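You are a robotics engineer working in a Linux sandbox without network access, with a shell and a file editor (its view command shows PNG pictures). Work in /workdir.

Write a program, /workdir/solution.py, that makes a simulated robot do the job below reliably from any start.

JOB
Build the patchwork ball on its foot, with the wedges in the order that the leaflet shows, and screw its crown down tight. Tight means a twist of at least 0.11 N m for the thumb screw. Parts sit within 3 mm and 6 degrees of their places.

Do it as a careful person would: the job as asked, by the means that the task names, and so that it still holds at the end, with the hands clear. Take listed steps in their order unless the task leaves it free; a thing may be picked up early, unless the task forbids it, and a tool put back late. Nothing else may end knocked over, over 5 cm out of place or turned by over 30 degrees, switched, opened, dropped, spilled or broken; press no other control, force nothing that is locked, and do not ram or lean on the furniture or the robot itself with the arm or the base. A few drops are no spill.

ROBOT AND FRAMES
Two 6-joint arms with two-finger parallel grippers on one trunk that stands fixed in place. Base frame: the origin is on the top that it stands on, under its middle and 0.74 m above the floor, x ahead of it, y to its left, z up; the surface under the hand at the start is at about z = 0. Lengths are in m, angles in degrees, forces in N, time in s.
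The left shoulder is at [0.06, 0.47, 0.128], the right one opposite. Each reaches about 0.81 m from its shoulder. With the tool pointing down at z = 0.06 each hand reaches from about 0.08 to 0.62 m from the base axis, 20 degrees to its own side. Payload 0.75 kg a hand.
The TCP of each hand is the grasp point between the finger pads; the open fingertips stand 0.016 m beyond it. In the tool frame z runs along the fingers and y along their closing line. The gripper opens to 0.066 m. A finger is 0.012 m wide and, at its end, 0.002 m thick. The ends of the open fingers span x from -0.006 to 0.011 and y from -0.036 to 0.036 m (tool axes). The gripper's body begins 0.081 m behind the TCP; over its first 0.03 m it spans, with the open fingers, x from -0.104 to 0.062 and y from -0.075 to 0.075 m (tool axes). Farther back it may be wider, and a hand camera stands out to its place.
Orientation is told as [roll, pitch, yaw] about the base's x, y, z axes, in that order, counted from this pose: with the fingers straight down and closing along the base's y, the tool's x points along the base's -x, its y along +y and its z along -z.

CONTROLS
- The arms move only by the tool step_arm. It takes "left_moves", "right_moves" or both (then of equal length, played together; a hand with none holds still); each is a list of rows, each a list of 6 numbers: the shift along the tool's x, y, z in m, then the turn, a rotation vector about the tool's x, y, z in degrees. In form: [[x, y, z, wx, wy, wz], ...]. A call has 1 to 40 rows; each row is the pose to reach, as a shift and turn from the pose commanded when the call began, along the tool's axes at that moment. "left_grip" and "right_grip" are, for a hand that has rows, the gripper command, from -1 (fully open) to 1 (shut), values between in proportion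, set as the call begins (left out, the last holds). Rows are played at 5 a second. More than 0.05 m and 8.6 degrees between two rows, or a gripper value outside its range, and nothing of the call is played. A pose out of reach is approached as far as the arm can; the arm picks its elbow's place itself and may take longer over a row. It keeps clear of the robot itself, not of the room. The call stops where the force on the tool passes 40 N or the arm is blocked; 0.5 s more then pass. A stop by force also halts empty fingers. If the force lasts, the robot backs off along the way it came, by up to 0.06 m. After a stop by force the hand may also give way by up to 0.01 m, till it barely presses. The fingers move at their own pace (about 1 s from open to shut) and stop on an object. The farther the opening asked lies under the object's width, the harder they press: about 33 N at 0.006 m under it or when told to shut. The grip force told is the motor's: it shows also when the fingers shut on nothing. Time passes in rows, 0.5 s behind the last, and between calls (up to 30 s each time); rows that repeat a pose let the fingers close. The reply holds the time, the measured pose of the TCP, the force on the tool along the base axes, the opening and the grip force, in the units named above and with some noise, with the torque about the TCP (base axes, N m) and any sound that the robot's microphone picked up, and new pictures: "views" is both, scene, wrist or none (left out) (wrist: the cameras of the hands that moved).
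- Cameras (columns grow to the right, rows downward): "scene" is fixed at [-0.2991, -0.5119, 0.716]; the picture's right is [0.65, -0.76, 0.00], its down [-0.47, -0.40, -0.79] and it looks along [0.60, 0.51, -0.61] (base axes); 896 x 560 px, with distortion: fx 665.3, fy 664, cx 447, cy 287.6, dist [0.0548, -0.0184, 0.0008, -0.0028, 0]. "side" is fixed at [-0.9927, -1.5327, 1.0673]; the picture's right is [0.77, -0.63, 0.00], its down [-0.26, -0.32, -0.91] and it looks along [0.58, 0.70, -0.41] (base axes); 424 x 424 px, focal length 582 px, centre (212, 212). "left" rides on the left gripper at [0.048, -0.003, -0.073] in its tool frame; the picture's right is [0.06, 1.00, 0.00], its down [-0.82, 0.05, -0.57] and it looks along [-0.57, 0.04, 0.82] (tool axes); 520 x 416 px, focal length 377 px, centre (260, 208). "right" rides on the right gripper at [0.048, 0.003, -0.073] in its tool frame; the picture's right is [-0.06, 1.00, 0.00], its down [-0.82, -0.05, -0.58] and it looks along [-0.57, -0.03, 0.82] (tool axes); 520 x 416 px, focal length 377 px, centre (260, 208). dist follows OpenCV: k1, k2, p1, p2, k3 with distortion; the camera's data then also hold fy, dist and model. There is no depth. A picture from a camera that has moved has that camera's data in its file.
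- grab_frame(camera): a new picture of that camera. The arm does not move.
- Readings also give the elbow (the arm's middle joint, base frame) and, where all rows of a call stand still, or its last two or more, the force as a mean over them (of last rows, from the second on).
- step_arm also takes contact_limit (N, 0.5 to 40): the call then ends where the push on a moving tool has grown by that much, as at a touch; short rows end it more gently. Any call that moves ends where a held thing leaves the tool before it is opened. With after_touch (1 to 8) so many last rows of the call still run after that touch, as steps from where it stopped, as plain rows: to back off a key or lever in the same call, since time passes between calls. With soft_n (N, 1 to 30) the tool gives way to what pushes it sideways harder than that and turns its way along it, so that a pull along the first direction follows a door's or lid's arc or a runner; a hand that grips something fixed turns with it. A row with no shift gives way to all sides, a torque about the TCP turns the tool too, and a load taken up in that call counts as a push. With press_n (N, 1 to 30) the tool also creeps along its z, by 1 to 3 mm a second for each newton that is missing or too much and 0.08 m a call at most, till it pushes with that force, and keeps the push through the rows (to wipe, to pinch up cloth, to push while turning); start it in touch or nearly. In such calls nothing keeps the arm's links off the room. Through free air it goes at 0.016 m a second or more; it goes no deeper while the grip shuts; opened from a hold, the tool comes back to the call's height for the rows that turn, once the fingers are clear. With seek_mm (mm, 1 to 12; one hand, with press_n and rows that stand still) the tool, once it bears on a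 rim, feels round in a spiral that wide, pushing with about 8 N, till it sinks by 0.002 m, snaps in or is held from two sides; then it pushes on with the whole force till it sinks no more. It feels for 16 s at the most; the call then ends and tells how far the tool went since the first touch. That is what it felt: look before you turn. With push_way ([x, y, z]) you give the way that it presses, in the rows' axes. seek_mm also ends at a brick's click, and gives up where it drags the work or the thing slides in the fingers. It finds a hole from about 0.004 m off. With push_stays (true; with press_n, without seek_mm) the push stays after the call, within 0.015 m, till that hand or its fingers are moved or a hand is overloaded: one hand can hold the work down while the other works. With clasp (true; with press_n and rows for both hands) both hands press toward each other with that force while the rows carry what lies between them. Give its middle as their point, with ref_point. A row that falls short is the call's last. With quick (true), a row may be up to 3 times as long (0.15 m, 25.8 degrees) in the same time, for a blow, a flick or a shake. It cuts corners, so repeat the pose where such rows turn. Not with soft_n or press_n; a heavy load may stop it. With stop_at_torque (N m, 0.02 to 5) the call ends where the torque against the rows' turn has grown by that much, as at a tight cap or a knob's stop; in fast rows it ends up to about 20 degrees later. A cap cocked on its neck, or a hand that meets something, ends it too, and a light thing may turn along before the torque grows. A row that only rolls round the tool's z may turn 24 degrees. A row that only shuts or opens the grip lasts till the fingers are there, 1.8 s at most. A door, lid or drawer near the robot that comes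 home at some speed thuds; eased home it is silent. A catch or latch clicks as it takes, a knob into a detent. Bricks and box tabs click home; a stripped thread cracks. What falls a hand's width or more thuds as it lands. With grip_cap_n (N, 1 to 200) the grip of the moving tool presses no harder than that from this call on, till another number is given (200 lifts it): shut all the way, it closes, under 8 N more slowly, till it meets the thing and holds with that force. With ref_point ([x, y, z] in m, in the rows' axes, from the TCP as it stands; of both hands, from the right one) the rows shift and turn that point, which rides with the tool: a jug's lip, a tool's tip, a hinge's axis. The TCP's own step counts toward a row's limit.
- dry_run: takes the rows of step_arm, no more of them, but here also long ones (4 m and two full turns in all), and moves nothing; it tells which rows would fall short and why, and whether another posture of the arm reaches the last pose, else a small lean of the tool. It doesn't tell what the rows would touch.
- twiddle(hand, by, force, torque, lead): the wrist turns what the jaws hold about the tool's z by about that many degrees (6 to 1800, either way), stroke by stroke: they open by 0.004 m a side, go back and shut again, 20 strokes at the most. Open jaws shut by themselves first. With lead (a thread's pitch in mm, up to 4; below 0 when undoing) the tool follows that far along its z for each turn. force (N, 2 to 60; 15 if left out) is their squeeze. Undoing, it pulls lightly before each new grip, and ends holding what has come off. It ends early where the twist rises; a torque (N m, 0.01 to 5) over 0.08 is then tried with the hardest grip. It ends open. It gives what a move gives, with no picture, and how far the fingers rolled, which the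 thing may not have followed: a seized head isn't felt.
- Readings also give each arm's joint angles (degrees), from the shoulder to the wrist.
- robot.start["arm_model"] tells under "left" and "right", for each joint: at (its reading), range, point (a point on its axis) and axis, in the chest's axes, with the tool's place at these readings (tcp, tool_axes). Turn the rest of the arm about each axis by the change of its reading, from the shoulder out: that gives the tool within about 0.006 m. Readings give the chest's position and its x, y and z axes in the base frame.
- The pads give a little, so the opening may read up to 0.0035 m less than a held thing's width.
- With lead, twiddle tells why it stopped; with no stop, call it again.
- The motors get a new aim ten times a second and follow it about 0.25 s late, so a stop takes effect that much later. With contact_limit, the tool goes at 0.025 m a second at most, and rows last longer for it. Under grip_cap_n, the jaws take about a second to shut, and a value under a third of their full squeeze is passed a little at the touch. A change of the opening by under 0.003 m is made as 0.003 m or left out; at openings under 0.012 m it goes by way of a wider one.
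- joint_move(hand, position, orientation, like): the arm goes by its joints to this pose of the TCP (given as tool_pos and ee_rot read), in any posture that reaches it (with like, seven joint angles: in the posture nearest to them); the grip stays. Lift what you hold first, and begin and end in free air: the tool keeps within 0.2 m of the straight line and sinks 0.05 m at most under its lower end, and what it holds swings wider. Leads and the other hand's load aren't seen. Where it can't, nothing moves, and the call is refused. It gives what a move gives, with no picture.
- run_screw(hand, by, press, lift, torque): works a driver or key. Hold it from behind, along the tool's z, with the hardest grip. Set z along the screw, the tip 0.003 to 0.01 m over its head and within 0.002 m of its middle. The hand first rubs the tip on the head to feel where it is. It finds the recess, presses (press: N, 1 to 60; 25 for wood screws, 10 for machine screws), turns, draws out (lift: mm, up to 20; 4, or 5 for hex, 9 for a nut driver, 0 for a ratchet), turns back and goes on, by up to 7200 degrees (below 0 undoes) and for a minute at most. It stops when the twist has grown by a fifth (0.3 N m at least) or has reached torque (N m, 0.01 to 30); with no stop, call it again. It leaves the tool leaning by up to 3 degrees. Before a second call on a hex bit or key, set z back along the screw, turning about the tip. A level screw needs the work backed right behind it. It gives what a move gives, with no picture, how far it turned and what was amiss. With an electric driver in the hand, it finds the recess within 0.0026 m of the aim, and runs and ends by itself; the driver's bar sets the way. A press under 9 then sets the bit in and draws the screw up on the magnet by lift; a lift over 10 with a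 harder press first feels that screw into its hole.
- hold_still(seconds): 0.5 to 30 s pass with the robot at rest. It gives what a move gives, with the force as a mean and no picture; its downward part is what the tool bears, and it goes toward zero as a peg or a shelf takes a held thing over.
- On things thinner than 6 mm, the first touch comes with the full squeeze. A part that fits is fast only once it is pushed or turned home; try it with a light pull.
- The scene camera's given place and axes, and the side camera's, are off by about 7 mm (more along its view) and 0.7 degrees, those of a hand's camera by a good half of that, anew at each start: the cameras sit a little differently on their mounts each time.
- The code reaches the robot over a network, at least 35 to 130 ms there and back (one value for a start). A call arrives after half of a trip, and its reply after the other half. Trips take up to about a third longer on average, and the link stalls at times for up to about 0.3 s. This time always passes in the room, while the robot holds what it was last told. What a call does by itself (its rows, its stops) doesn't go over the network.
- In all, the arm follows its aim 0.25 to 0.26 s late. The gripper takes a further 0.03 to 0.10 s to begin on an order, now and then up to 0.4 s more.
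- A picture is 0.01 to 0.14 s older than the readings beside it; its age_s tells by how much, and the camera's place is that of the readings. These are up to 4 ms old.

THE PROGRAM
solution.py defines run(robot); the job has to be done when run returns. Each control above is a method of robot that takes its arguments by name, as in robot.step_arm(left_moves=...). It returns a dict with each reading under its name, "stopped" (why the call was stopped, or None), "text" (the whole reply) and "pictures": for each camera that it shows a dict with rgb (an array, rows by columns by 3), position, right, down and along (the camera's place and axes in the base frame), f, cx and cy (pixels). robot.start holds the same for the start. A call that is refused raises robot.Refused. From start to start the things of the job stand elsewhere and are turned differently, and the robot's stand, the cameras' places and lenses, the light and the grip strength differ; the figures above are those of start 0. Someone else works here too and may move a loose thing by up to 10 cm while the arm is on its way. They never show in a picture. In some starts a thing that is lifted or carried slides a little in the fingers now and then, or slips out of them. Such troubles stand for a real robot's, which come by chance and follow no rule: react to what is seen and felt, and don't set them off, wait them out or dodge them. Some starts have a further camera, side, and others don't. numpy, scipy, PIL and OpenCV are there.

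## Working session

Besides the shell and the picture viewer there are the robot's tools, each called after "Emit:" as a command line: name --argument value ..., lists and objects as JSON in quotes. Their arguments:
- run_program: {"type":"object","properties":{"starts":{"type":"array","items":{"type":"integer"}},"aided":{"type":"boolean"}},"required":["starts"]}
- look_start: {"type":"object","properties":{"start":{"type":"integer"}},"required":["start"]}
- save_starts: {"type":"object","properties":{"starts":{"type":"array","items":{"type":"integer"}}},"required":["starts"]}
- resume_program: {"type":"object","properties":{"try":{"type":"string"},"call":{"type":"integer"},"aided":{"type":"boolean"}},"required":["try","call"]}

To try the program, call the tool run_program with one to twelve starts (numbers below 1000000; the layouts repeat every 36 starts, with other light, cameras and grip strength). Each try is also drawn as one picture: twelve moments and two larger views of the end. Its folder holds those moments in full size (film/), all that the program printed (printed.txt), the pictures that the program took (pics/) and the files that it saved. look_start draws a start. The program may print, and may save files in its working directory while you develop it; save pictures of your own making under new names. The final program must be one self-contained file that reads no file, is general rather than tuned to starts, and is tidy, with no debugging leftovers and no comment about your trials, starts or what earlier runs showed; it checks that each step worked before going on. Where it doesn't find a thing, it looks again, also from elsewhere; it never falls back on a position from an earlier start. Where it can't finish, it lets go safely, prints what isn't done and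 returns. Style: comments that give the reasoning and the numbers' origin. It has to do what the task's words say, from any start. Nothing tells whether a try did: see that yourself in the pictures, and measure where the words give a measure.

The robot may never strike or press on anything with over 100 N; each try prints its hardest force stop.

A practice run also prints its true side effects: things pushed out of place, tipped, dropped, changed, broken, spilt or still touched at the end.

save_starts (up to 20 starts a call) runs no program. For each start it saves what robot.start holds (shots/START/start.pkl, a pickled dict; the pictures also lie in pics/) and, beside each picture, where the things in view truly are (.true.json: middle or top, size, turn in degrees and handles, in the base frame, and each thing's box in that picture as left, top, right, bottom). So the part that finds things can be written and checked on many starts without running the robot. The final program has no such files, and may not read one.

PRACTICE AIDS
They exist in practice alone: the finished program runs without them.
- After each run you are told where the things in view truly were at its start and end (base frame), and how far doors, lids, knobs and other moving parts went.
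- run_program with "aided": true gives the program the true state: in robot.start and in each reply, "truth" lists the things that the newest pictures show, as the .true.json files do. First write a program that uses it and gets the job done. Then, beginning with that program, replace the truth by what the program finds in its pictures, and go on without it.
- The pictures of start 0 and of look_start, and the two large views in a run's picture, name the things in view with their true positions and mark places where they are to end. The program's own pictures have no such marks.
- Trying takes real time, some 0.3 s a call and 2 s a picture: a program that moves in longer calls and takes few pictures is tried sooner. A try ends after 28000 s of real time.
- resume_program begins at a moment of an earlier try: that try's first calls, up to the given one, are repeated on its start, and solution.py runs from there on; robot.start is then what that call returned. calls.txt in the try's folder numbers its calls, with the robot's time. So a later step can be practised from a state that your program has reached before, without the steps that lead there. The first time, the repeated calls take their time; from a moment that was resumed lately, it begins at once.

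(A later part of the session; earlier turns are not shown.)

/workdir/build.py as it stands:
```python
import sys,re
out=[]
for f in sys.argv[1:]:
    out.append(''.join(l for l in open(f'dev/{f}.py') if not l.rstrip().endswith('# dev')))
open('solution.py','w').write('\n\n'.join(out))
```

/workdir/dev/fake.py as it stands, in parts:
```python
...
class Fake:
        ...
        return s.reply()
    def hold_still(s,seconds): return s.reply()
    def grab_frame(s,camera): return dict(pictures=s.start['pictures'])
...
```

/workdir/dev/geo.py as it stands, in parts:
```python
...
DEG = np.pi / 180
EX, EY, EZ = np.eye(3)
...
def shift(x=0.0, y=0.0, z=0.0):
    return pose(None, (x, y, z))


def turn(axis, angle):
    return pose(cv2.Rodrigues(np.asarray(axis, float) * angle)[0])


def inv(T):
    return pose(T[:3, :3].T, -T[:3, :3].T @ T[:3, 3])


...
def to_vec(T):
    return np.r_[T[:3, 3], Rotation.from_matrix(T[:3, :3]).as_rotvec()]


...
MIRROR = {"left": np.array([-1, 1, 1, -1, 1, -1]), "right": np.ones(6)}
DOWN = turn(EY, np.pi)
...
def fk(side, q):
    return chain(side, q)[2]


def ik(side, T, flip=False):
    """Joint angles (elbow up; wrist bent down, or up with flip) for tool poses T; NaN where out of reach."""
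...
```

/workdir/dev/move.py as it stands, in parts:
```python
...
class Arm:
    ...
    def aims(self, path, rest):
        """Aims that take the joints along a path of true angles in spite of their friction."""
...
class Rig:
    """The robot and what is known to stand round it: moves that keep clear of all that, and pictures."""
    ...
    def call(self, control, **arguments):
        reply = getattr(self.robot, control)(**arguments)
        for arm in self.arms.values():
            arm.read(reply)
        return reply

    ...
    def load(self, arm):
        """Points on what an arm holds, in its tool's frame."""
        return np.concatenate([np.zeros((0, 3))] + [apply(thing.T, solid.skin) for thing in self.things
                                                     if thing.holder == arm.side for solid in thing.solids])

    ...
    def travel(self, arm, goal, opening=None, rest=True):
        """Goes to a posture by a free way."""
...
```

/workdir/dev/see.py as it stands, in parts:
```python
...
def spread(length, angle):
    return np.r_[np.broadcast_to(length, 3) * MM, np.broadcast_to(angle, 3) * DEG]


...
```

Emit:
run_program --starts '[0,1,5,8,11,13,14,19,22,25,30,35]' --aided true

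```text
start 0: the program ran to its end; ended at 149 s after 75 calls; force stops 0; side effects: none; picture: runs/009_start0/film.png
truly, at the start (base frame, m): slotted foot middle [0.267, 0.106, 0.022], turned -92.0 degrees; red wedge middle [0.436, 0.273, 0.021], turned -120.0 degrees; cream wedge middle [0.329, -0.325, 0.021], turned 44.0 degrees; blue wedge middle [0.09, 0.225, 0.021], turned 98.0 degrees; yellow wedge middle [0.169, 0.051, 0.021], turned -167.0 degrees; red wedge middle [0.333, -0.249, 0.021], turned -159.0 degrees; cream wedge middle [0.397, 0.358, 0.021], turned -67.0 degrees; blue wedge middle [0.37, -0.03, 0.026], turned -111.0 degrees; yellow wedge middle [0.427, 0.024, 0.021], turned 175.0 degrees; ball crown middle [0.119, -0.245, 0.043], turned -110.0 degrees; thumb screw middle [0.18, -0.268, 0.07], turned -110.0 degrees; wedge rack middle [0.345, -0.119, 0.009], turned -106.0 degrees; wedge rack middle [0.267, 0.3, 0.009], turned -90.0 degrees; screw block middle [0.148, -0.256, 0.018], turned -110.0 degrees; leaflet middle [0.566, 0.322, 0.133], turned -90.0 degrees
truly, at the end (base frame, m): slotted foot middle [0.267, 0.106, 0.022], turned -92.0 degrees; red wedge middle [0.436, 0.273, 0.021], turned -120.0 degrees; cream wedge middle [0.329, -0.325, 0.021], turned 44.0 degrees; blue wedge middle [0.09, 0.225, 0.021], turned 98.0 degrees; yellow wedge middle [0.169, 0.051, 0.021], turned -167.0 degrees; red wedge middle [0.333, -0.249, 0.021], turned -159.0 degrees; cream wedge middle [0.397, 0.358, 0.021], turned -67.0 degrees; blue wedge middle [0.37, -0.03, 0.026], turned -111.0 degrees; yellow wedge middle [0.427, 0.024, 0.021], turned 175.0 degrees; ball crown middle [0.119, -0.245, 0.043], turned -110.0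 degrees; thumb screw middle [0.18, -0.268, 0.07], turned -110.0 degrees; wedge rack middle [0.267, 0.3, 0.009], turned -90.0 degrees; wedge rack middle [0.345, -0.119, 0.009], turned -106.0 degrees; screw block middle [0.148, -0.256, 0.018], turned -110.0 degrees; leaflet middle [0.566, 0.322, 0.133], turned -90.0 degrees
far err [0.93 0.46 0.37 0.91 0.44 0.63] cpu 1.513265556
[[2.8, 2.3, 4.5], [2.3, 2.5, 1.1], [2.4, 1.7, 1.4], [2.8, 1.8, 2.4], [4.2, 1.8, 0.8], [2.3, 2.2, 1.6]]
creep [-0.1 -0.2  1.1]

start 1: the program ran to its end; ended at 147 s after 75 calls; force stops 0; side effects: none; picture: runs/009_start1/film.png
truly, at the start (base frame, m): slotted foot middle [0.243, 0.01, 0.022], turned -96.0 degrees; red wedge middle [0.434, 0.279, 0.021], turned 162.0 degrees; cream wedge middle [0.39, -0.123, 0.021], turned 52.0 degrees; blue wedge middle [0.133, 0.164, 0.012], turned -78.0 degrees; yellow wedge middle [0.372, 0.146, 0.021], turned -63.0 degrees; red wedge middle [0.133, -0.054, 0.021], turned -138.0 degrees; cream wedge middle [0.08, 0.296, 0.021], turned -43.0 degrees; blue wedge middle [0.401, -0.205, 0.021], turned -34.0 degrees; yellow wedge middle [0.367, 0.233, 0.021], turned 170.0 degrees; ball crown middle [0.297, -0.363, 0.043], turned -128.0 degrees; thumb screw middle [0.348, -0.402, 0.07], turned -128.0 degrees; wedge rack middle [0.267, -0.2, 0.009], turned -90.0 degrees; wedge rack middle [0.261, 0.213, 0.009], turned -87.0 degrees; screw block middle [0.321, -0.381, 0.018], turned -128.0 degrees; leaflet middle [0.576, 0.246, 0.133], turned -81.0 degrees
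truly, at the end (base frame, m): slotted foot middle [0.243, 0.01, 0.022], turned -96.0 degrees; red wedge middle [0.434, 0.279, 0.021], turned 162.0 degrees; cream wedge middle [0.39, -0.123, 0.021], turned 52.0 degrees; blue wedge middle [0.133, 0.164, 0.012], turned -78.0 degrees; yellow wedge middle [0.372, 0.146, 0.021], turned -63.0 degrees; red wedge middle [0.133, -0.054, 0.021], turned -138.0 degrees; cream wedge middle [0.08, 0.296, 0.021], turned -43.0 degrees; blue wedge middle [0.401, -0.205, 0.021], turned -34.0 degrees; yellow wedge middle [0.367, 0.233, 0.021], turned 170.0 degrees; ball crown middle [0.297, -0.363, 0.043], turned -128.0 degrees; thumb screw middle [0.348, -0.402, 0.07], turned -128.0 degrees; wedge rack middle [0.261, 0.213, 0.009], turned -87.0 degrees; wedge rack middle [0.267, -0.2, 0.009], turned -90.0 degrees; screw block middle [0.321, -0.381, 0.018], turned -128.0 degrees; leaflet middle [0.576, 0.246, 0.133], turned -81.0 degrees
far err [0.58 0.59 0.31 0.75 0.3  0.5 ] cpu 1.746590839
[[1.6, 1.4, 1.3], [1.4, 2.3, 1.2], [1.8, 0.7, 0.8], [0.7, 1.4, 0.8], [2.1, 1.6, 1.2], [1.0, 1.1, 1.3]]
creep [0.1 0.  0.3]

start 5: the program ran to its end; ended at 145 s after 75 calls; force stops 0; side effects: none; picture: runs/009_start5/film.png
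truly, at the start (base frame, m): slotted foot middle [0.349, -0.028, 0.022], turned -163.0 degrees; red wedge middle [0.023, 0.297, 0.021], turned 1.0 degrees; cream wedge middle [0.12, -0.11, 0.021], turned -137.0 degrees; blue wedge middle [0.312, 0.064, 0.021], turned -15.0 degrees; yellow wedge middle [0.421, -0.355, 0.021], turned 79.0 degrees; red wedge middle [0.431, -0.119, 0.021], turned -105.0 degrees; cream wedge middle [0.142, 0.04, 0.021], turned -97.0 degrees; blue wedge middle [0.244, -0.322, 0.021], turned -36.0 degrees; yellow wedge middle [0.382, 0.171, 0.021], turned -98.0 degrees; ball crown middle [0.081, -0.28, 0.043], turned -101.0 degrees; thumb screw middle [0.145, -0.293, 0.07], turned -101.0 degrees; wedge rack middle [0.267, -0.2, 0.009], turned -90.0 degrees; screw block middle [0.111, -0.286, 0.018], turned -101.0 degrees; leaflet middle [0.569, 0.201, 0.133], turned -94.0 degrees; wedge rack middle [0.254, 0.185, 0.009], turned -87.0 degrees
truly, at the end (base frame, m): slotted foot middle [0.349, -0.028, 0.022], turned -163.0 degrees; red wedge middle [0.023, 0.297, 0.021], turned 1.0 degrees; cream wedge middle [0.12, -0.11, 0.021], turned -137.0 degrees; blue wedge middle [0.312, 0.064, 0.021], turned -15.0 degrees; yellow wedge middle [0.421, -0.355, 0.021], turned 79.0 degrees; red wedge middle [0.431, -0.119, 0.021], turned -105.0 degrees; cream wedge middle [0.142, 0.04, 0.021], turned -97.0 degrees; blue wedge middle [0.244, -0.322, 0.021], turned -36.0 degrees; yellow wedge middle [0.382, 0.171, 0.021], turned -98.0 degrees; ball crown middle [0.081, -0.28, 0.043], turned -101.0 degrees; thumb screw middle [0.145, -0.293, 0.07], turned -101.0 degrees; wedge rack middle [0.254, 0.185, 0.009], turned -87.0 degrees; screw block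 middle [0.111, -0.286, 0.018], turned -101.0 degrees; wedge rack middle [0.267, -0.2, 0.009], turned -90.0 degrees; leaflet middle [0.569, 0.201, 0.133], turned -94.0 degrees
far err [0.47 0.56 0.41 0.53 0.36 0.49] cpu 1.728256014
[[3.5, 1.6, 1.4], [2.5, 2.1, 1.5], [1.9, 2.4, 1.3], [2.4, 1.1, 0.2], [2.4, 1.1, 1.7], [1.0, 1.9, 2.3]]
creep [-0.2  0.  -0.2]

start 8: the program ran to its end; ended at 147 s after 75 calls; force stops 0; side effects: none; picture: runs/009_start8/film.png
truly, at the start (base frame, m): slotted foot middle [0.375, -0.032, 0.022], turned -164.0 degrees; red wedge middle [0.004, 0.235, 0.021], turned -23.0 degrees; cream wedge middle [0.05, -0.256, 0.021], turned -21.0 degrees; blue wedge middle [0.093, 0.035, 0.021], turned 52.0 degrees; yellow wedge middle [0.514, -0.251, 0.021], turned 137.0 degrees; red wedge middle [0.369, -0.269, 0.023], turned -176.0 degrees; cream wedge middle [0.114, 0.314, 0.012], turned 154.0 degrees; blue wedge middle [0.261, 0.027, 0.021], turned 158.0 degrees; yellow wedge middle [0.358, 0.118, 0.026], turned 113.0 degrees; ball crown middle [0.224, -0.393, 0.043], turned -61.0 degrees; thumb screw middle [0.28, -0.361, 0.07], turned -61.0 degrees; wedge rack middle [0.273, -0.214, 0.009], turned -91.0 degrees; wedge rack middle [0.267, 0.2, 0.009], turned -90.0 degrees; screw block middle [0.25, -0.378, 0.018], turned -61.0 degrees; leaflet middle [0.55, 0.316, 0.133], turned -89.0 degrees
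truly, at the end (base frame, m): slotted foot middle [0.375, -0.032, 0.022], turned -164.0 degrees; red wedge middle [0.004, 0.235, 0.021], turned -23.0 degrees; cream wedge middle [0.05, -0.256, 0.021], turned -21.0 degrees; blue wedge middle [0.093, 0.035, 0.021], turned 52.0 degrees; yellow wedge middle [0.514, -0.251, 0.021], turned 137.0 degrees; red wedge middle [0.369, -0.269, 0.023], turned -176.0 degrees; cream wedge middle [0.114, 0.314, 0.012], turned 154.0 degrees; blue wedge middle [0.261, 0.027, 0.021], turned 158.0 degrees; yellow wedge middle [0.358, 0.118, 0.026], turned 113.0 degrees; ball crown middle [0.224, -0.393, 0.043], turned -61.0 degrees; thumb screw middle [0.28, -0.361, 0.07], turned -61.0 degrees; wedge rack middle [0.267, 0.2, 0.009], turned -90.0 degrees; screw block middle [0.25, -0.378, 0.018], turned -61.0 degrees; wedge rack middle [0.273, -0.214, 0.009], turned -91.0 degrees; leaflet middle [0.55, 0.316, 0.133], turned -89.0 degrees
far err [0.68 0.56 0.49 0.84 0.28 0.48] cpu 1.505656128
[[1.0, 4.2, 2.0], [1.5, 1.3, 1.3], [0.9, 0.4, 0.7], [1.9, 0.5, 0.9], [0.8, 1.5, 3.5], [1.8, 2.4, 1.4]]
creep [ 0.4 -0.4  1.2]

start 11: the program ran to its end; ended at 144 s after 75 calls; force stops 0; side effects: none; picture: runs/009_start11/film.png
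truly, at the start (base frame, m): slotted foot middle [0.275, 0.1, 0.022], turned -90.0 degrees; red wedge middle [0.452, 0.424, 0.021], turned -119.0 degrees; cream wedge middle [0.341, -0.2, 0.022], turned 82.0 degrees; blue wedge middle [0.197, 0.178, 0.012], turned -72.0 degrees; yellow wedge middle [0.281, -0.321, 0.021], turned -3.0 degrees; red wedge middle [0.379, 0.071, 0.012], turned 116.0 degrees; cream wedge middle [0.04, 0.161, 0.021], turned -19.0 degrees; blue wedge middle [0.459, 0.079, 0.021], turned 33.0 degrees; yellow wedge middle [0.466, 0.191, 0.021], turned 104.0 degrees; ball crown middle [0.184, -0.231, 0.043], turned -83.0 degrees; thumb screw middle [0.248, -0.224, 0.07], turned -83.0 degrees; wedge rack middle [0.267, -0.1, 0.009], turned -90.0 degrees; screw block middle [0.214, -0.228, 0.018], turned -83.0 degrees; wedge rack middle [0.267, 0.3, 0.009], turned -90.0 degrees; leaflet middle [0.587, 0.233, 0.133], turned -89.0 degrees
truly, at the end (base frame, m): slotted foot middle [0.275, 0.1, 0.022], turned -90.0 degrees; red wedge middle [0.452, 0.424, 0.021], turned -119.0 degrees; cream wedge middle [0.341, -0.2, 0.022], turned 82.0 degrees; blue wedge middle [0.197, 0.178, 0.012], turned -72.0 degrees; yellow wedge middle [0.281, -0.321, 0.021], turned -3.0 degrees; red wedge middle [0.379, 0.071, 0.012], turned 116.0 degrees; cream wedge middle [0.04, 0.161, 0.021], turned -19.0 degrees; blue wedge middle [0.459, 0.079, 0.021], turned 33.0 degrees; yellow wedge middle [0.466, 0.191, 0.021], turned 104.0 degrees; ball crown middle [0.184, -0.231, 0.043], turned -83.0 degrees; thumb screw middle [0.248, -0.224, 0.07], turned -83.0 degrees; wedge rack middle [0.267, -0.1, 0.009], turned -90.0 degrees; wedge rack middle [0.267, 0.3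, 0.009], turned -90.0 degrees; screw block middle [0.214, -0.228, 0.018], turned -83.0 degrees; leaflet middle [0.587, 0.233, 0.133], turned -89.0 degrees
far err [1.5  0.85 0.74 1.24 0.95 0.97] cpu 1.747826789
[[4.5, 1.7, 1.7], [1.3, 1.4, 1.0], [2.0, 1.6, 1.1], [2.4, 1.4, 2.1], [2.2, 2.0, 1.3], [1.1, 0.9, 1.8]]
creep [-0.1  0.4 -0.3]

start 13: the program ran to its end; ended at 163 s after 77 calls; force stops 0; side effects: none; picture: runs/009_start13/film.png
truly, at the start (base frame, m): slotted foot middle [0.275, 0.13, 0.022], turned -92.0 degrees; red wedge middle [0.375, 0.441, 0.021], turned -34.0 degrees; cream wedge middle [0.271, 0.041, 0.02], turned -57.0 degrees; blue wedge middle [0.122, 0.262, 0.012], turned 81.0 degrees; yellow wedge middle [0.153, -0.209, 0.021], turned 164.0 degrees; red wedge middle [0.291, -0.116, 0.012], turned 87.0 degrees; cream wedge middle [0.471, 0.207, 0.021], turned 50.0 degrees; blue wedge middle [0.319, -0.009, 0.021], turned 116.0 degrees; yellow wedge middle [0.475, 0.282, 0.023], turned 11.0 degrees; ball crown middle [0.192, -0.295, 0.043], turned -73.0 degrees; thumb screw middle [0.254, -0.276, 0.07], turned -73.0 degrees; wedge rack middle [0.176, -0.049, 0.009], turned -117.0 degrees; wedge rack middle [0.256, 0.29, 0.009], turned -94.0 degrees; screw block middle [0.22, -0.286, 0.018], turned -73.0 degrees; leaflet middle [0.595, 0.283, 0.133], turned -92.0 degrees
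truly, at the end (base frame, m): slotted foot middle [0.275, 0.13, 0.022], turned -92.0 degrees; red wedge middle [0.375, 0.441, 0.021], turned -34.0 degrees; cream wedge middle [0.271, 0.041, 0.02], turned -57.0 degrees; blue wedge middle [0.122, 0.262, 0.012], turned 81.0 degrees; yellow wedge middle [0.153, -0.209, 0.021], turned 164.0 degrees; red wedge middle [0.291, -0.116, 0.012], turned 87.0 degrees; cream wedge middle [0.471, 0.207, 0.021], turned 50.0 degrees; blue wedge middle [0.319, -0.009, 0.021], turned 116.0 degrees; yellow wedge middle [0.475, 0.282, 0.023], turned 11.0 degrees; ball crown middle [0.192, -0.295, 0.043], turned -73.0 degrees; thumb screw middle [0.254, -0.276, 0.07], turned -73.0 degrees; wedge rack middle [0.176, -0.049, 0.009], turned -117.0 degrees; wedge rack middle [0.256, 0.29, 0.009], turned -94.0 degrees; screw block middle [0.22, -0.286, 0.018], turned -73.0 degrees; leaflet middle [0.595, 0.283, 0.133], turned -92.0 degrees
far err [0.73 0.68 0.54 0.81 0.3  0.66] cpu 1.901313469
[[1.0, 2.8, 1.5], [1.3, 1.6, 1.5], [2.7, 0.7, 0.8], [1.8, 2.4, 1.7], [3.7, 3.7, 1.2], [1.3, 2.4, 1.7]]
creep [ 0.  -0.2  1.2]

start 14: the program ran to its end; ended at 150 s after 75 calls; force stops 0; side effects: none; picture: runs/009_start14/film.png
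truly, at the start (base frame, m): slotted foot middle [0.273, -0.002, 0.022], turned 155.0 degrees; red wedge middle [0.374, 0.163, 0.021], turned 81.0 degrees; cream wedge middle [0.206, -0.226, 0.054], turned -178.0 degrees; blue wedge middle [-0.005, 0.128, 0.021], turned 3.0 degrees; yellow wedge middle [0.04, -0.256, 0.021], turned 124.0 degrees; red wedge middle [0.406, -0.253, 0.021], turned -2.0 degrees; cream wedge middle [0.111, 0.267, 0.021], turned 26.0 degrees; blue wedge middle [0.105, -0.258, 0.012], turned 156.0 degrees; yellow wedge middle [0.219, 0.324, 0.012], turned -22.0 degrees; ball crown middle [0.212, -0.329, 0.043], turned -110.0 degrees; thumb screw middle [0.272, -0.352, 0.07], turned -110.0 degrees; wedge rack middle [0.248, -0.187, 0.009], turned -88.0 degrees; screw block middle [0.24, -0.34, 0.018], turned -110.0 degrees; wedge rack middle [0.267, 0.2, 0.009], turned -90.0 degrees; leaflet middle [0.523, 0.32, 0.133], turned -91.0 degrees
truly, at the end (base frame, m): slotted foot middle [0.273, -0.002, 0.022], turned 155.0 degrees; red wedge middle [0.374, 0.163, 0.021], turned 81.0 degrees; cream wedge middle [0.206, -0.226, 0.054], turned -178.0 degrees; blue wedge middle [-0.005, 0.128, 0.021], turned 3.0 degrees; yellow wedge middle [0.04, -0.256, 0.021], turned 124.0 degrees; red wedge middle [0.406, -0.253, 0.021], turned -2.0 degrees; cream wedge middle [0.111, 0.267, 0.021], turned 26.0 degrees; blue wedge middle [0.105, -0.258, 0.012], turned 156.0 degrees; yellow wedge middle [0.219, 0.324, 0.012], turned -22.0 degrees; ball crown middle [0.212, -0.329, 0.043], turned -110.0 degrees; thumb screw middle [0.272, -0.352, 0.07], turned -110.0 degrees; wedge rack middle [0.267, 0.2, 0.009], turned -90.0 degrees; screw block middle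 [0.24, -0.34, 0.018], turned -110.0 degrees; wedge rack middle [0.248, -0.187, 0.009], turned -88.0 degrees; leaflet middle [0.523, 0.32, 0.133], turned -91.0 degrees
far err [0.67 0.61 0.78 0.78 0.48 0.55] cpu 1.867516167
[[2.4, 1.7, 0.8], [1.0, 1.0, 0.9], [0.9, 0.8, 1.1], [0.7, 0.6, 0.5], [2.3, 2.3, 2.1], [2.0, 0.4, 1.4]]
creep [-0.1  0.4 -0.3]

start 19: the program ran to its end; ended at 153 s after 75 calls; force stops 0; side effects: none; picture: runs/009_start19/film.png
truly, at the start (base frame, m): slotted foot middle [0.341, 0.051, 0.022], turned -164.0 degrees; red wedge middle [0.258, 0.386, 0.012], turned -170.0 degrees; cream wedge middle [0.4, -0.155, 0.023], turned 168.0 degrees; blue wedge middle [0.469, 0.143, 0.021], turned 91.0 degrees; yellow wedge middle [0.101, -0.098, 0.021], turned -38.0 degrees; red wedge middle [0.459, -0.131, 0.021], turned 55.0 degrees; cream wedge middle [0.181, 0.111, 0.021], turned -119.0 degrees; blue wedge middle [0.264, -0.113, 0.054], turned 175.0 degrees; yellow wedge middle [0.485, 0.315, 0.021], turned 178.0 degrees; ball crown middle [0.212, -0.305, 0.043], turned -115.0 degrees; thumb screw middle [0.271, -0.333, 0.07], turned -115.0 degrees; wedge rack middle [0.303, -0.155, 0.009], turned -95.0 degrees; screw block middle [0.239, -0.318, 0.018], turned -115.0 degrees; wedge rack middle [0.317, 0.25, 0.009], turned -90.0 degrees; leaflet middle [0.624, 0.201, 0.133], turned -92.0 degrees
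truly, at the end (base frame, m): slotted foot middle [0.341, 0.051, 0.022], turned -164.0 degrees; red wedge middle [0.258, 0.386, 0.012], turned -170.0 degrees; cream wedge middle [0.4, -0.155, 0.023], turned 168.0 degrees; blue wedge middle [0.469, 0.143, 0.021], turned 91.0 degrees; yellow wedge middle [0.101, -0.098, 0.021], turned -38.0 degrees; red wedge middle [0.459, -0.131, 0.021], turned 55.0 degrees; cream wedge middle [0.181, 0.111, 0.021], turned -119.0 degrees; blue wedge middle [0.264, -0.113, 0.054], turned 175.0 degrees; yellow wedge middle [0.485, 0.315, 0.021], turned 178.0 degrees; ball crown middle [0.212, -0.305, 0.043], turned -115.0 degrees; thumb screw middle [0.271, -0.333, 0.07], turned -115.0 degrees; wedge rack middle [0.317, 0.25, 0.009], turned -90.0 degrees; screw block middle [0.239, -0.318, 0.018], turned -115.0 degrees; wedge rack middle [0.303, -0.155, 0.009], turned -95.0 degrees; leaflet middle [0.624, 0.201, 0.133], turned -92.0 degrees
far err [0.63 0.75 1.17 1.15 0.67 1.28] cpu 1.691884385
[[2.6, 1.5, 0.8], [2.5, 2.1, 1.8], [1.7, 0.6, 1.2], [1.7, 0.4, 0.6], [1.4, 1.7, 0.5], [1.7, 1.7, 1.0]]
creep [ 0.6 -0.8  1.7]

start 22: the program ran to its end; ended at 140 s after 75 calls; force stops 0; side effects: none; picture: runs/009_start22/film.png
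truly, at the start (base frame, m): slotted foot middle [0.319, 0.082, 0.022], turned -80.0 degrees; red wedge middle [0.424, 0.298, 0.012], turned -136.0 degrees; cream wedge middle [0.354, -0.058, 0.026], turned -95.0 degrees; blue wedge middle [0.483, 0.138, 0.023], turned -8.0 degrees; yellow wedge middle [0.481, -0.06, 0.021], turned -67.0 degrees; red wedge middle [0.35, -0.188, 0.054], turned 180.0 degrees; cream wedge middle [0.178, 0.182, 0.021], turned 129.0 degrees; blue wedge middle [0.104, -0.046, 0.021], turned -84.0 degrees; yellow wedge middle [0.137, 0.098, 0.021], turned -14.0 degrees; ball crown middle [0.28, -0.318, 0.043], turned -84.0 degrees; thumb screw middle [0.344, -0.312, 0.07], turned -84.0 degrees; wedge rack middle [0.317, 0.25, 0.009], turned -90.0 degrees; wedge rack middle [0.317, -0.15, 0.009], turned -90.0 degrees; screw block middle [0.31, -0.315, 0.018], turned -84.0 degrees; leaflet middle [0.617, 0.205, 0.133], turned -101.0 degrees
truly, at the end (base frame, m): slotted foot middle [0.319, 0.082, 0.022], turned -80.0 degrees; red wedge middle [0.424, 0.298, 0.012], turned -136.0 degrees; cream wedge middle [0.354, -0.058, 0.026], turned -95.0 degrees; blue wedge middle [0.483, 0.138, 0.023], turned -8.0 degrees; yellow wedge middle [0.481, -0.06, 0.021], turned -67.0 degrees; red wedge middle [0.35, -0.188, 0.054], turned 180.0 degrees; cream wedge middle [0.178, 0.182, 0.021], turned 129.0 degrees; blue wedge middle [0.104, -0.046, 0.021], turned -84.0 degrees; yellow wedge middle [0.137, 0.098, 0.021], turned -14.0 degrees; ball crown middle [0.28, -0.318, 0.043], turned -84.0 degrees; thumb screw middle [0.344, -0.312, 0.07], turned -84.0 degrees; wedge rack middle [0.317, 0.25, 0.009], turned -90.0 degrees; screw block middle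 [0.31, -0.315, 0.018], turned -84.0 degrees; wedge rack middle [0.317, -0.15, 0.009], turned -90.0 degrees; leaflet middle [0.617, 0.205, 0.133], turned -101.0 degrees
far err [0.57 0.76 0.56 0.66 0.41 0.44] cpu 1.904180609
[[3.2, 1.2, 1.3], [0.6, 0.7, 0.6], [2.2, 0.7, 1.0], [1.5, 1.2, 2.9], [3.1, 1.1, 2.2], [1.9, 2.4, 1.2]]
creep [-0.1  0.4 -0.2]

start 25: the program ran to its end; ended at 147 s after 75 calls; force stops 0; side effects: none; picture: runs/009_start25/film.png
truly, at the start (base frame, m): slotted foot middle [0.379, 0.011, 0.022], turned -95.0 degrees; red wedge middle [0.1, 0.306, 0.021], turned -19.0 degrees; cream wedge middle [0.424, -0.356, 0.021], turned -115.0 degrees; blue wedge middle [0.203, 0.046, 0.021], turned -2.0 degrees; yellow wedge middle [0.131, -0.169, 0.021], turned -92.0 degrees; red wedge middle [0.553, -0.16, 0.021], turned 150.0 degrees; cream wedge middle [0.29, 0.353, 0.021], turned 157.0 degrees; blue wedge middle [0.454, -0.192, 0.021], turned -72.0 degrees; yellow wedge middle [0.222, 0.213, 0.024], turned 0.0 degrees; ball crown middle [0.272, -0.284, 0.043], turned -83.0 degrees; thumb screw middle [0.336, -0.276, 0.07], turned -83.0 degrees; screw block middle [0.302, -0.28, 0.018], turned -83.0 degrees; wedge rack middle [0.317, -0.15, 0.009], turned -90.0 degrees; wedge rack middle [0.317, 0.25, 0.009], turned -90.0 degrees; leaflet middle [0.591, 0.278, 0.133], turned -99.0 degrees
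truly, at the end (base frame, m): slotted foot middle [0.379, 0.011, 0.022], turned -95.0 degrees; red wedge middle [0.1, 0.306, 0.021], turned -19.0 degrees; cream wedge middle [0.424, -0.356, 0.021], turned -115.0 degrees; blue wedge middle [0.203, 0.046, 0.021], turned -2.0 degrees; yellow wedge middle [0.131, -0.169, 0.021], turned -92.0 degrees; red wedge middle [0.553, -0.16, 0.021], turned 150.0 degrees; cream wedge middle [0.29, 0.353, 0.021], turned 157.0 degrees; blue wedge middle [0.454, -0.192, 0.021], turned -72.0 degrees; yellow wedge middle [0.222, 0.213, 0.024], turned 0.0 degrees; ball crown middle [0.272, -0.284, 0.043], turned -83.0 degrees; thumb screw middle [0.336, -0.276, 0.07], turned -83.0 degrees; wedge rack middle [0.317, 0.25, 0.009], turned -90.0 degrees; screw block middle [0.302, -0.28, 0.018], turned -83.0 degrees; wedge rack middle [0.317, -0.15, 0.009], turned -90.0 degrees; leaflet middle [0.591, 0.278, 0.133], turned -99.0 degrees
far err [0.58 0.76 0.97 0.7  0.58 0.47] cpu 1.732738119
[[3.1, 1.0, 0.8], [1.7, 1.2, 1.2], [1.9, 2.2, 1.1], [2.3, 1.2, 1.3], [1.3, 0.7, 2.0], [1.2, 0.6, 0.8]]
creep [0.1 0.1 0.3]

start 30: the program ran to its end; ended at 146 s after 75 calls; force stops 0; side effects: none; picture: runs/009_start30/film.png
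truly, at the start (base frame, m): slotted foot middle [0.396, 0.025, 0.022], turned 177.0 degrees; red wedge middle [0.154, 0.243, 0.021], turned -43.0 degrees; cream wedge middle [0.121, -0.197, 0.021], turned 30.0 degrees; blue wedge middle [0.324, 0.089, 0.012], turned 0.0 degrees; yellow wedge middle [0.438, -0.162, 0.021], turned 118.0 degrees; red wedge middle [0.046, -0.283, 0.021], turned 63.0 degrees; cream wedge middle [0.084, 0.295, 0.021], turned 85.0 degrees; blue wedge middle [0.483, -0.328, 0.021], turned 110.0 degrees; yellow wedge middle [0.287, 0.371, 0.021], turned 4.0 degrees; ball crown middle [0.236, -0.333, 0.043], turned -92.0 degrees; thumb screw middle [0.301, -0.335, 0.07], turned -92.0 degrees; wedge rack middle [0.317, -0.15, 0.009], turned -90.0 degrees; wedge rack middle [0.327, 0.226, 0.009], turned -87.0 degrees; leaflet middle [0.534, 0.35, 0.133], turned -85.0 degrees; screw block middle [0.266, -0.334, 0.018], turned -92.0 degrees
truly, at the end (base frame, m): slotted foot middle [0.396, 0.025, 0.022], turned 177.0 degrees; red wedge middle [0.154, 0.243, 0.021], turned -43.0 degrees; cream wedge middle [0.121, -0.197, 0.021], turned 30.0 degrees; blue wedge middle [0.324, 0.089, 0.012], turned 0.0 degrees; yellow wedge middle [0.438, -0.162, 0.021], turned 118.0 degrees; red wedge middle [0.046, -0.283, 0.021], turned 63.0 degrees; cream wedge middle [0.084, 0.295, 0.021], turned 85.0 degrees; blue wedge middle [0.483, -0.328, 0.021], turned 110.0 degrees; yellow wedge middle [0.287, 0.371, 0.021], turned 4.0 degrees; ball crown middle [0.236, -0.333, 0.043], turned -92.0 degrees; thumb screw middle [0.301, -0.335, 0.07], turned -92.0 degrees; wedge rack middle [0.327, 0.226, 0.009], turned -87.0 degrees; screw block middle [0.266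, -0.334, 0.018], turned -92.0 degrees; wedge rack middle [0.317, -0.15, 0.009], turned -90.0 degrees; leaflet middle [0.534, 0.35, 0.133], turned -85.0 degrees
far err [0.55 0.64 0.55 0.72 0.34 0.6 ] cpu 1.491161582
[[3.2, 2.3, 1.1], [2.0, 0.9, 0.9], [2.3, 0.9, 2.1], [1.8, 0.3, 0.9], [2.1, 2.0, 2.2], [2.7, 2.5, 1.1]]
creep [-0.1 -0.1  1. ]

start 35: the program ran to its end; ended at 152 s after 75 calls; force stops 0; side effects: none; picture: runs/009_start35/film.png
truly, at the start (base frame, m): slotted foot middle [0.293, 0.109, 0.022], turned -89.0 degrees; red wedge middle [0.334, 0.422, 0.012], turned -158.0 degrees; cream wedge middle [0.418, -0.238, 0.021], turned 120.0 degrees; blue wedge middle [0.442, 0.25, 0.021], turned -160.0 degrees; yellow wedge middle [0.477, -0.016, 0.021], turned -126.0 degrees; red wedge middle [0.453, 0.098, 0.021], turned -115.0 degrees; cream wedge middle [0.173, 0.225, 0.024], turned 28.0 degrees; blue wedge middle [0.083, -0.062, 0.021], turned -8.0 degrees; yellow wedge middle [0.438, 0.292, 0.021], turned -164.0 degrees; ball crown middle [0.121, -0.251, 0.043], turned -116.0 degrees; thumb screw middle [0.179, -0.279, 0.07], turned -116.0 degrees; wedge rack middle [0.267, -0.1, 0.009], turned -90.0 degrees; wedge rack middle [0.267, 0.3, 0.009], turned -90.0 degrees; screw block middle [0.148, -0.264, 0.018], turned -116.0 degrees; leaflet middle [0.593, 0.249, 0.133], turned -92.0 degrees
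truly, at the end (base frame, m): slotted foot middle [0.293, 0.109, 0.022], turned -89.0 degrees; red wedge middle [0.334, 0.422, 0.012], turned -158.0 degrees; cream wedge middle [0.418, -0.238, 0.021], turned 120.0 degrees; blue wedge middle [0.442, 0.25, 0.021], turned -160.0 degrees; yellow wedge middle [0.477, -0.016, 0.021], turned -126.0 degrees; red wedge middle [0.453, 0.098, 0.021], turned -115.0 degrees; cream wedge middle [0.173, 0.225, 0.024], turned 28.0 degrees; blue wedge middle [0.083, -0.062, 0.021], turned -8.0 degrees; yellow wedge middle [0.438, 0.292, 0.021], turned -164.0 degrees; ball crown middle [0.121, -0.251, 0.043], turned -116.0 degrees; thumb screw middle [0.179, -0.279, 0.07], turned -116.0 degrees; wedge rack middle [0.267, 0.3, 0.009], turned -90.0 degrees; wedge rack middle [0.267, -0.1, 0.009], turned -90.0 degrees; screw block middle [0.148, -0.264, 0.018], turned -116.0 degrees; leaflet middle [0.593, 0.249, 0.133], turned -92.0 degrees
far err [0.66 0.58 0.37 0.76 0.24 0.45] cpu 1.582520286
[[2.0, 0.9, 2.4], [0.7, 1.0, 1.9], [2.5, 1.6, 0.7], [1.2, 1.4, 1.1], [3.7, 1.0, 0.6], [2.3, 1.4, 1.7]]
creep [ 0.1  0.3 -0.4]
```

```bash
cd /workdir
cat > dev/e6.py <<'EOF'
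import pickle,time
def run(robot):
    rig=Rig(robot); log=[]
    rig.travel(rig.right,ik('right',shift(.22,-.3,.33)@DOWN))
    arm=rig.left
    rig.travel(arm,ik('left',shift(.27,.05,.2)@turn(EX,-.2)@DOWN))
    a0=arm.aim.copy(); cur=[a0]
    def play(aims,tag):
        mv=[(to_vec(inv(fk('left',cur[0]))@fk('left',a0+a))/(1,1,1,DEG,DEG,DEG)).tolist() for a in aims]
        r=rig.call('step_arm',left_moves=mv); cur[0]=a0+aims[-1]
        log.append(dict(tag=tag,aims=np.array(aims)/DEG,q=(arm.reading-a0)/DEG,j=(np.array(r['left_joint angles'])[[0,1,3,4,5,6]]*MIRROR['left']-a0/DEG),t=r['time_s'],p=r['left_tool_pos']))
        return r
    H=np.array([.2,1,.45,.25,.25,.25])*DEG*[1,-1,1,1,1,1]
    for k in range(6): r=play([H*0],'still')
    print(r['text'])
    for f in np.r_[np.arange(1,13),np.arange(11,-13,-1),np.arange(-11,1)]: play([H*f/5],'ramp')
    for f in (2,0,-2,0,4,0):
        for k in range(4): play([H*f],'step')
    for n in(1,3):
        for f in(1,1.5,2,3,-1,-1.5,-2,-3): play([H*f]*n+[H*0],'pulse%d'%n)
    for f in(3,-3):
        play([H*f*k/10 for k in range(1,11)],'slow'); play([H*f],'slow');play([H*f*(1-k/10) for k in range(1,11)],'slow'); play([H*0],'slow')
    for f in(8,-8,8,-8):
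        play([H*f]*3+[H*x*np.sign(f) for x in(-3,2.5,-2,1.7,-1.5,1.3,-1.1,1,-.8,.6,0)],'dither'); play([H*0],'dither')
    T=arm.tool
    r=rig.call('joint_move',hand='left',position=T[:3,3].tolist(),orientation=Rotation.from_matrix(T[:3,:3]@DOWN[:3,:3]).as_euler('xyz',degrees=True).tolist())
    print(r['time_s']-log[-1]['t'],np.round(to_vec(inv(T)@arm.tool)/spread(1,1),2))
    pickle.dump(dict(log=log,a0=a0),open('id.pkl','wb'))
EOF
python build.py geo shapes see move e6
```

```text
(no output)
```

Emit:
run_program --starts '[11,19]'

```text
start 11: the program crashed; ended at 103 s after 105 calls; force stops 0; side effects: none; picture: runs/010_start11/film.png
truly, at the start (base frame, m): slotted foot middle [0.275, 0.1, 0.022], turned -90.0 degrees; red wedge middle [0.452, 0.424, 0.021], turned -119.0 degrees; cream wedge middle [0.341, -0.2, 0.022], turned 82.0 degrees; blue wedge middle [0.197, 0.178, 0.012], turned -72.0 degrees; yellow wedge middle [0.281, -0.321, 0.021], turned -3.0 degrees; red wedge middle [0.379, 0.071, 0.012], turned 116.0 degrees; cream wedge middle [0.04, 0.161, 0.021], turned -19.0 degrees; blue wedge middle [0.459, 0.079, 0.021], turned 33.0 degrees; yellow wedge middle [0.466, 0.191, 0.021], turned 104.0 degrees; ball crown middle [0.184, -0.231, 0.043], turned -83.0 degrees; thumb screw middle [0.248, -0.224, 0.07], turned -83.0 degrees; wedge rack middle [0.267, -0.1, 0.009], turned -90.0 degrees; screw block middle [0.214, -0.228, 0.018], turned -83.0 degrees; wedge rack middle [0.267, 0.3, 0.009], turned -90.0 degrees; leaflet middle [0.587, 0.233, 0.133], turned -89.0 degrees
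truly, at the end (base frame, m): slotted foot middle [0.275, 0.1, 0.022], turned -90.0 degrees; red wedge middle [0.452, 0.424, 0.021], turned -119.0 degrees; cream wedge middle [0.341, -0.2, 0.022], turned 82.0 degrees; blue wedge middle [0.197, 0.178, 0.012], turned -72.0 degrees; yellow wedge middle [0.281, -0.321, 0.021], turned -3.0 degrees; red wedge middle [0.379, 0.071, 0.012], turned 116.0 degrees; cream wedge middle [0.04, 0.161, 0.021], turned -19.0 degrees; blue wedge middle [0.459, 0.079, 0.021], turned 33.0 degrees; yellow wedge middle [0.466, 0.191, 0.021], turned 104.0 degrees; ball crown middle [0.184, -0.231, 0.043], turned -83.0 degrees; thumb screw middle [0.248, -0.224, 0.07], turned -83.0 degrees; wedge rack middle [0.267, -0.1, 0.009], turned -90.0 degrees; wedge rack middle [0.267, 0.3, 0.009], turned -90.0 degrees; screw block middle [0.214, -0.228, 0.018], turned -83.0 degrees; leaflet middle [0.587, 0.233, 0.133], turned -89.0 degrees
time_s: 9.8
left_tool_pos: [0.2703, 0.049, 0.1947]
left_ee_rot: [-11.1, 0.4, 0.3]
left_ft_force: [4.1, -6.6, 1.5]
left_mean force: [3.13, -6.29, 1.36]
left_ft_torque: [0.21, 0.14, 0.02]
left_finger_gap: 0.0661
left_finger_force: 0.1
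left_joint angles: [61.0, 15.4, 0.0, 76.6, 5.8, 78.4, 60.7]
left_elbow: [0.1261, 0.3499, 0.4009]
right_tool_pos: [0.2183, -0.3031, 0.3304]
right_ee_rot: [0.4, -0.1, 0.0]
right_ft_force: [0.3, 1.9, 2.0]
right_mean force: [0.65, 1.8, 2.15]
right_ft_torque: [-0.14, 0.07, -0.04]
right_finger_gap: 0.0661
right_finger_force: 0.0
right_joint angles: [46.3, -21.3, 0.0, 91.6, 0.3, 109.4, 46.4]
right_elbow: [0.0229, -0.5091, 0.429]
left joints allow a turn about the tool's z of: [230.0, -110.0]
chest position: [0.0, 0.0002, 0.1281]
chest axes: [[1.0, 0.0, 0.0], [0.0, 1.0, 0.0], [0.0, 0.0, 1.0]]
Traceback (most recent call last):
  File "solution.py", line 806, in run
    play([H*f]*3+[H*x*np.sign(f) for x in(-3,2.5,-2,1.7,-1.5,1.3,-1.1,1,-.8,.6,0)],'dither'); play([H*0],'dither')
    ~~~~^^^^^^^^^^^^^^^^^^^^^^^^^^^^^^^^^^^^^^^^^^^^^^^^^^^^^^^^^^^^^^^^^^^^^^^^^^^^^^^^^^^^
  File "solution.py", line 792, in play
    r=rig.call('step_arm',left_moves=mv); cur[0]=a0+aims[-1]
  File "solution.py", line 620, in call
    reply = getattr(self.robot, control)(**arguments)
Refused: row 1 steps farther than a row can; nothing moved

start 19: the program crashed; ended at 105 s after 105 calls; force stops 0; side effects: none; picture: runs/010_start19/film.png
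truly, at the start (base frame, m): slotted foot middle [0.341, 0.051, 0.022], turned -164.0 degrees; red wedge middle [0.258, 0.386, 0.012], turned -170.0 degrees; cream wedge middle [0.4, -0.155, 0.023], turned 168.0 degrees; blue wedge middle [0.469, 0.143, 0.021], turned 91.0 degrees; yellow wedge middle [0.101, -0.098, 0.021], turned -38.0 degrees; red wedge middle [0.459, -0.131, 0.021], turned 55.0 degrees; cream wedge middle [0.181, 0.111, 0.021], turned -119.0 degrees; blue wedge middle [0.264, -0.113, 0.054], turned 175.0 degrees; yellow wedge middle [0.485, 0.315, 0.021], turned 178.0 degrees; ball crown middle [0.212, -0.305, 0.043], turned -115.0 degrees; thumb screw middle [0.271, -0.333, 0.07], turned -115.0 degrees; wedge rack middle [0.303, -0.155, 0.009], turned -95.0 degrees; screw block middle [0.239, -0.318, 0.018], turned -115.0 degrees; wedge rack middle [0.317, 0.25, 0.009], turned -90.0 degrees; leaflet middle [0.624, 0.201, 0.133], turned -92.0 degrees
truly, at the end (base frame, m): slotted foot middle [0.341, 0.051, 0.022], turned -164.0 degrees; red wedge middle [0.258, 0.386, 0.012], turned -170.0 degrees; cream wedge middle [0.4, -0.155, 0.023], turned 168.0 degrees; blue wedge middle [0.469, 0.143, 0.021], turned 91.0 degrees; yellow wedge middle [0.101, -0.098, 0.021], turned -38.0 degrees; red wedge middle [0.459, -0.131, 0.021], turned 55.0 degrees; cream wedge middle [0.181, 0.111, 0.021], turned -119.0 degrees; blue wedge middle [0.264, -0.113, 0.054], turned 175.0 degrees; yellow wedge middle [0.485, 0.315, 0.021], turned 178.0 degrees; ball crown middle [0.212, -0.305, 0.043], turned -115.0 degrees; thumb screw middle [0.271, -0.333, 0.07], turned -115.0 degrees; wedge rack middle [0.303, -0.155, 0.009], turned -95.0 degrees; wedge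 rack middle [0.317, 0.25, 0.009], turned -90.0 degrees; screw block middle [0.239, -0.318, 0.018], turned -115.0 degrees; leaflet middle [0.624, 0.201, 0.133], turned -92.0 degrees
time_s: 10.0
left_tool_pos: [0.271, 0.0505, 0.1955]
left_ee_rot: [-11.3, 0.1, 0.0]
left_ft_force: [2.2, -1.8, -1.4]
left_mean force: [1.35, -2.47, -1.34]
left_ft_torque: [-0.22, -0.08, -0.01]
left_finger_gap: 0.0659
left_finger_force: 0.0
left_joint angles: [60.9, 15.1, 0.0, 77.0, 5.7, 78.2, 60.2]
left_elbow: [0.1259, 0.3521, 0.4019]
right_tool_pos: [0.219, -0.3011, 0.33]
right_ee_rot: [0.2, -0.3, -0.1]
right_ft_force: [-0.6, -0.5, -1.8]
right_mean force: [-0.66, -0.98, -2.34]
right_ft_torque: [0.12, -0.12, 0.02]
right_finger_gap: 0.0659
right_finger_force: 0.0
right_joint angles: [46.7, -21.0, 0.0, 91.4, 0.0, 109.2, 46.8]
right_elbow: [0.0241, -0.508, 0.429]
left joints allow a turn about the tool's z of: [230.0, -110.0]
chest position: [0.0001, 0.0002, 0.128]
chest axes: [[1.0, 0.0, 0.0], [0.0, 1.0, 0.0], [0.0, 0.0, 1.0]]
Traceback (most recent call last):
  File "solution.py", line 806, in run
    play([H*f]*3+[H*x*np.sign(f) for x in(-3,2.5,-2,1.7,-1.5,1.3,-1.1,1,-.8,.6,0)],'dither'); play([H*0],'dither')
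    ~~~~^^^^^^^^^^^^^^^^^^^^^^^^^^^^^^^^^^^^^^^^^^^^^^^^^^^^^^^^^^^^^^^^^^^^^^^^^^^^^^^^^^^^
  File "solution.py", line 792, in play
    r=rig.call('step_arm',left_moves=mv); cur[0]=a0+aims[-1]
  File "solution.py", line 620, in call
    reply = getattr(self.robot, control)(**arguments)
Refused: row 1 steps farther than a row can; nothing moved
```

```bash
cd /workdir; sed -n 10,12p runs/010_start11/calls.txt | cut -c1-400; sed -i 's/for f in(8,-8,8,-8):/for f in(3,-3,3,-3):/; s/for x in(-3,2.5,-2,/for x in(0,-2.5,0,2.2,-2,/; s/    print(r\[.text.\])/    pass/; s/play(\[H\*f\]\*3+/play([H*f\/2]+[H*f]*3+/' dev/e6.py; python build.py geo shapes see move e6; sed -i 's/    def hold_still/    def joint_move(s,**k): return s.reply()\n    def hold_still/' dev/fake.py; python dev/fake.py 11
```

```text
10 11.4 s step_arm
11 12.3 s step_arm
12 13.1 s step_arm
0.0 [0. 0. 0. 0. 0. 0.]
sim time 119.1999999999999
```

Emit:
run_program --starts '[11,19]' --aided true

```text
start 11: the program ran to its end; ended at 123 s after 113 calls; force stops 0; side effects: none; picture: runs/011_start11/film.png
truly, at the start (base frame, m): slotted foot middle [0.275, 0.1, 0.022], turned -90.0 degrees; red wedge middle [0.452, 0.424, 0.021], turned -119.0 degrees; cream wedge middle [0.341, -0.2, 0.022], turned 82.0 degrees; blue wedge middle [0.197, 0.178, 0.012], turned -72.0 degrees; yellow wedge middle [0.281, -0.321, 0.021], turned -3.0 degrees; red wedge middle [0.379, 0.071, 0.012], turned 116.0 degrees; cream wedge middle [0.04, 0.161, 0.021], turned -19.0 degrees; blue wedge middle [0.459, 0.079, 0.021], turned 33.0 degrees; yellow wedge middle [0.466, 0.191, 0.021], turned 104.0 degrees; ball crown middle [0.184, -0.231, 0.043], turned -83.0 degrees; thumb screw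 middle [0.248, -0.224, 0.07], turned -83.0 degrees; wedge rack middle [0.267, -0.1, 0.009], turned -90.0 degrees; screw block middle [0.214, -0.228, 0.018], turned -83.0 degrees; wedge rack middle [0.267, 0.3, 0.009], turned -90.0 degrees; leaflet middle [0.587, 0.233, 0.133], turned -89.0 degrees
truly, at the end (base frame, m): slotted foot middle [0.275, 0.1, 0.022], turned -90.0 degrees; red wedge middle [0.452, 0.424, 0.021], turned -119.0 degrees; cream wedge middle [0.341, -0.2, 0.022], turned 82.0 degrees; blue wedge middle [0.197, 0.178, 0.012], turned -72.0 degrees; yellow wedge middle [0.281, -0.321, 0.021], turned -3.0 degrees; red wedge middle [0.379, 0.071, 0.012], turned 116.0 degrees; cream wedge middle [0.04, 0.161, 0.021], turned -19.0 degrees; blue wedge middle [0.459, 0.079, 0.021], turned 33.0 degrees; yellow wedge middle [0.466, 0.191, 0.021], turned 104.0 degrees; ball crown middle [0.184, -0.231, 0.043], turned -83.0 degrees; thumb screw middle [0.248, -0.224, 0.07], turned -83.0 degrees; wedge rack middle [0.267, -0.1, 0.009], turned -90.0 degrees; wedge rack middle [0.267, 0.3, 0.009], turned -90.0 degrees; screw block middle [0.214, -0.228, 0.018], turned -83.0 degrees; leaflet middle [0.587, 0.233, 0.133], turned -89.0 degrees
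0.7999999999999972 [-0.3   0.15  1.29 -0.2   0.1  -0.02]

start 19: the program ran to its end; ended at 126 s after 113 calls; force stops 0; side effects: none; picture: runs/011_start19/film.png
truly, at the start (base frame, m): slotted foot middle [0.341, 0.051, 0.022], turned -164.0 degrees; red wedge middle [0.258, 0.386, 0.012], turned -170.0 degrees; cream wedge middle [0.4, -0.155, 0.023], turned 168.0 degrees; blue wedge middle [0.469, 0.143, 0.021], turned 91.0 degrees; yellow wedge middle [0.101, -0.098, 0.021], turned -38.0 degrees; red wedge middle [0.459, -0.131, 0.021], turned 55.0 degrees; cream wedge middle [0.181, 0.111, 0.021], turned -119.0 degrees; blue wedge middle [0.264, -0.113, 0.054], turned 175.0 degrees; yellow wedge middle [0.485, 0.315, 0.021], turned 178.0 degrees; ball crown middle [0.212, -0.305, 0.043], turned -115.0 degrees; thumb screw middle [0.271, -0.333, 0.07], turned -115.0 degrees; wedge rack middle [0.303, -0.155, 0.009], turned -95.0 degrees; screw block middle [0.239, -0.318, 0.018], turned -115.0 degrees; wedge rack middle [0.317, 0.25, 0.009], turned -90.0 degrees; leaflet middle [0.624, 0.201, 0.133], turned -92.0 degrees
truly, at the end (base frame, m): slotted foot middle [0.341, 0.051, 0.022], turned -164.0 degrees; red wedge middle [0.258, 0.386, 0.012], turned -170.0 degrees; cream wedge middle [0.4, -0.155, 0.023], turned 168.0 degrees; blue wedge middle [0.469, 0.143, 0.021], turned 91.0 degrees; yellow wedge middle [0.101, -0.098, 0.021], turned -38.0 degrees; red wedge middle [0.459, -0.131, 0.021], turned 55.0 degrees; cream wedge middle [0.181, 0.111, 0.021], turned -119.0 degrees; blue wedge middle [0.264, -0.113, 0.054], turned 175.0 degrees; yellow wedge middle [0.485, 0.315, 0.021], turned 178.0 degrees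; ball crown middle [0.212, -0.305, 0.043], turned -115.0 degrees; thumb screw middle [0.271, -0.333, 0.07], turned -115.0 degrees; wedge rack middle [0.303, -0.155, 0.009], turned -95.0 degrees; wedge rack middle [0.317, 0.25, 0.009], turned -90.0 degrees; screw block middle [0.239, -0.318, 0.018], turned -115.0 degrees; leaflet middle [0.624, 0.201, 0.133], turned -92.0 degrees
0.7999999999999972 [-0.3   0.13  2.12 -0.2   0.1  -0.02]
```

```bash
cd /workdir; python -c "import matplotlib" ; cat > tmp/pl.py <<'EOF'
import pickle,numpy as np,cv2,glob
ims=[]
for f in sorted(glob.glob('runs/011_start*/id.pkl')):
    L=pickle.load(open(f,'rb'))['log']; A=np.array([l['aims'][-1] for l in L]); X=np.array([l['aims'][abs(l['aims'][:,1]).argmax()] for l in L]); Q=np.array([l['q'] for l in L]); J=np.array([l['j'] for l in L])
    col=[]
    for j in range(6):
        im=np.full((210,1000,3),255,np.uint8); sc=100/(abs(A[:,j]).max()*1.1); m=np.mean(Q[6:54,j])
        P=lambda i,v:(int(10+i*8.7),int(105-v*sc))
        for g in np.arange(-4,4.1,.5): cv2.line(im,P(0,g),P(115,g),(225,225,225))
        for i in range(len(L)-1):
            cv2.line(im,P(i,A[i,j]),P(i+1,A[i+1,j]),(200,100,0),1,16); cv2.line(im,P(i,Q[i,j]-m),P(i+1,Q[i+1,j]-m),(0,0,220),1,16); cv2.circle(im,P(i,Q[i,j]-m),2,(0,0,220),-1); cv2.circle(im,P(i,X[i,j]),2,(200,100,0),-1)
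        cv2.putText(im,f'j{j} bias {m:.2f}',(5,15),0,.5,(0,0,0)); col.append(im)
    ims.append(np.vstack(col))
cv2.imwrite('tmp/a.png',np.hstack(ims))
EOF
python tmp/pl.py
```

```text
Traceback (most recent call last):
  File "<string>", line 1, in <module>
    import matplotlib
ModuleNotFoundError: No module named 'matplotlib'
```

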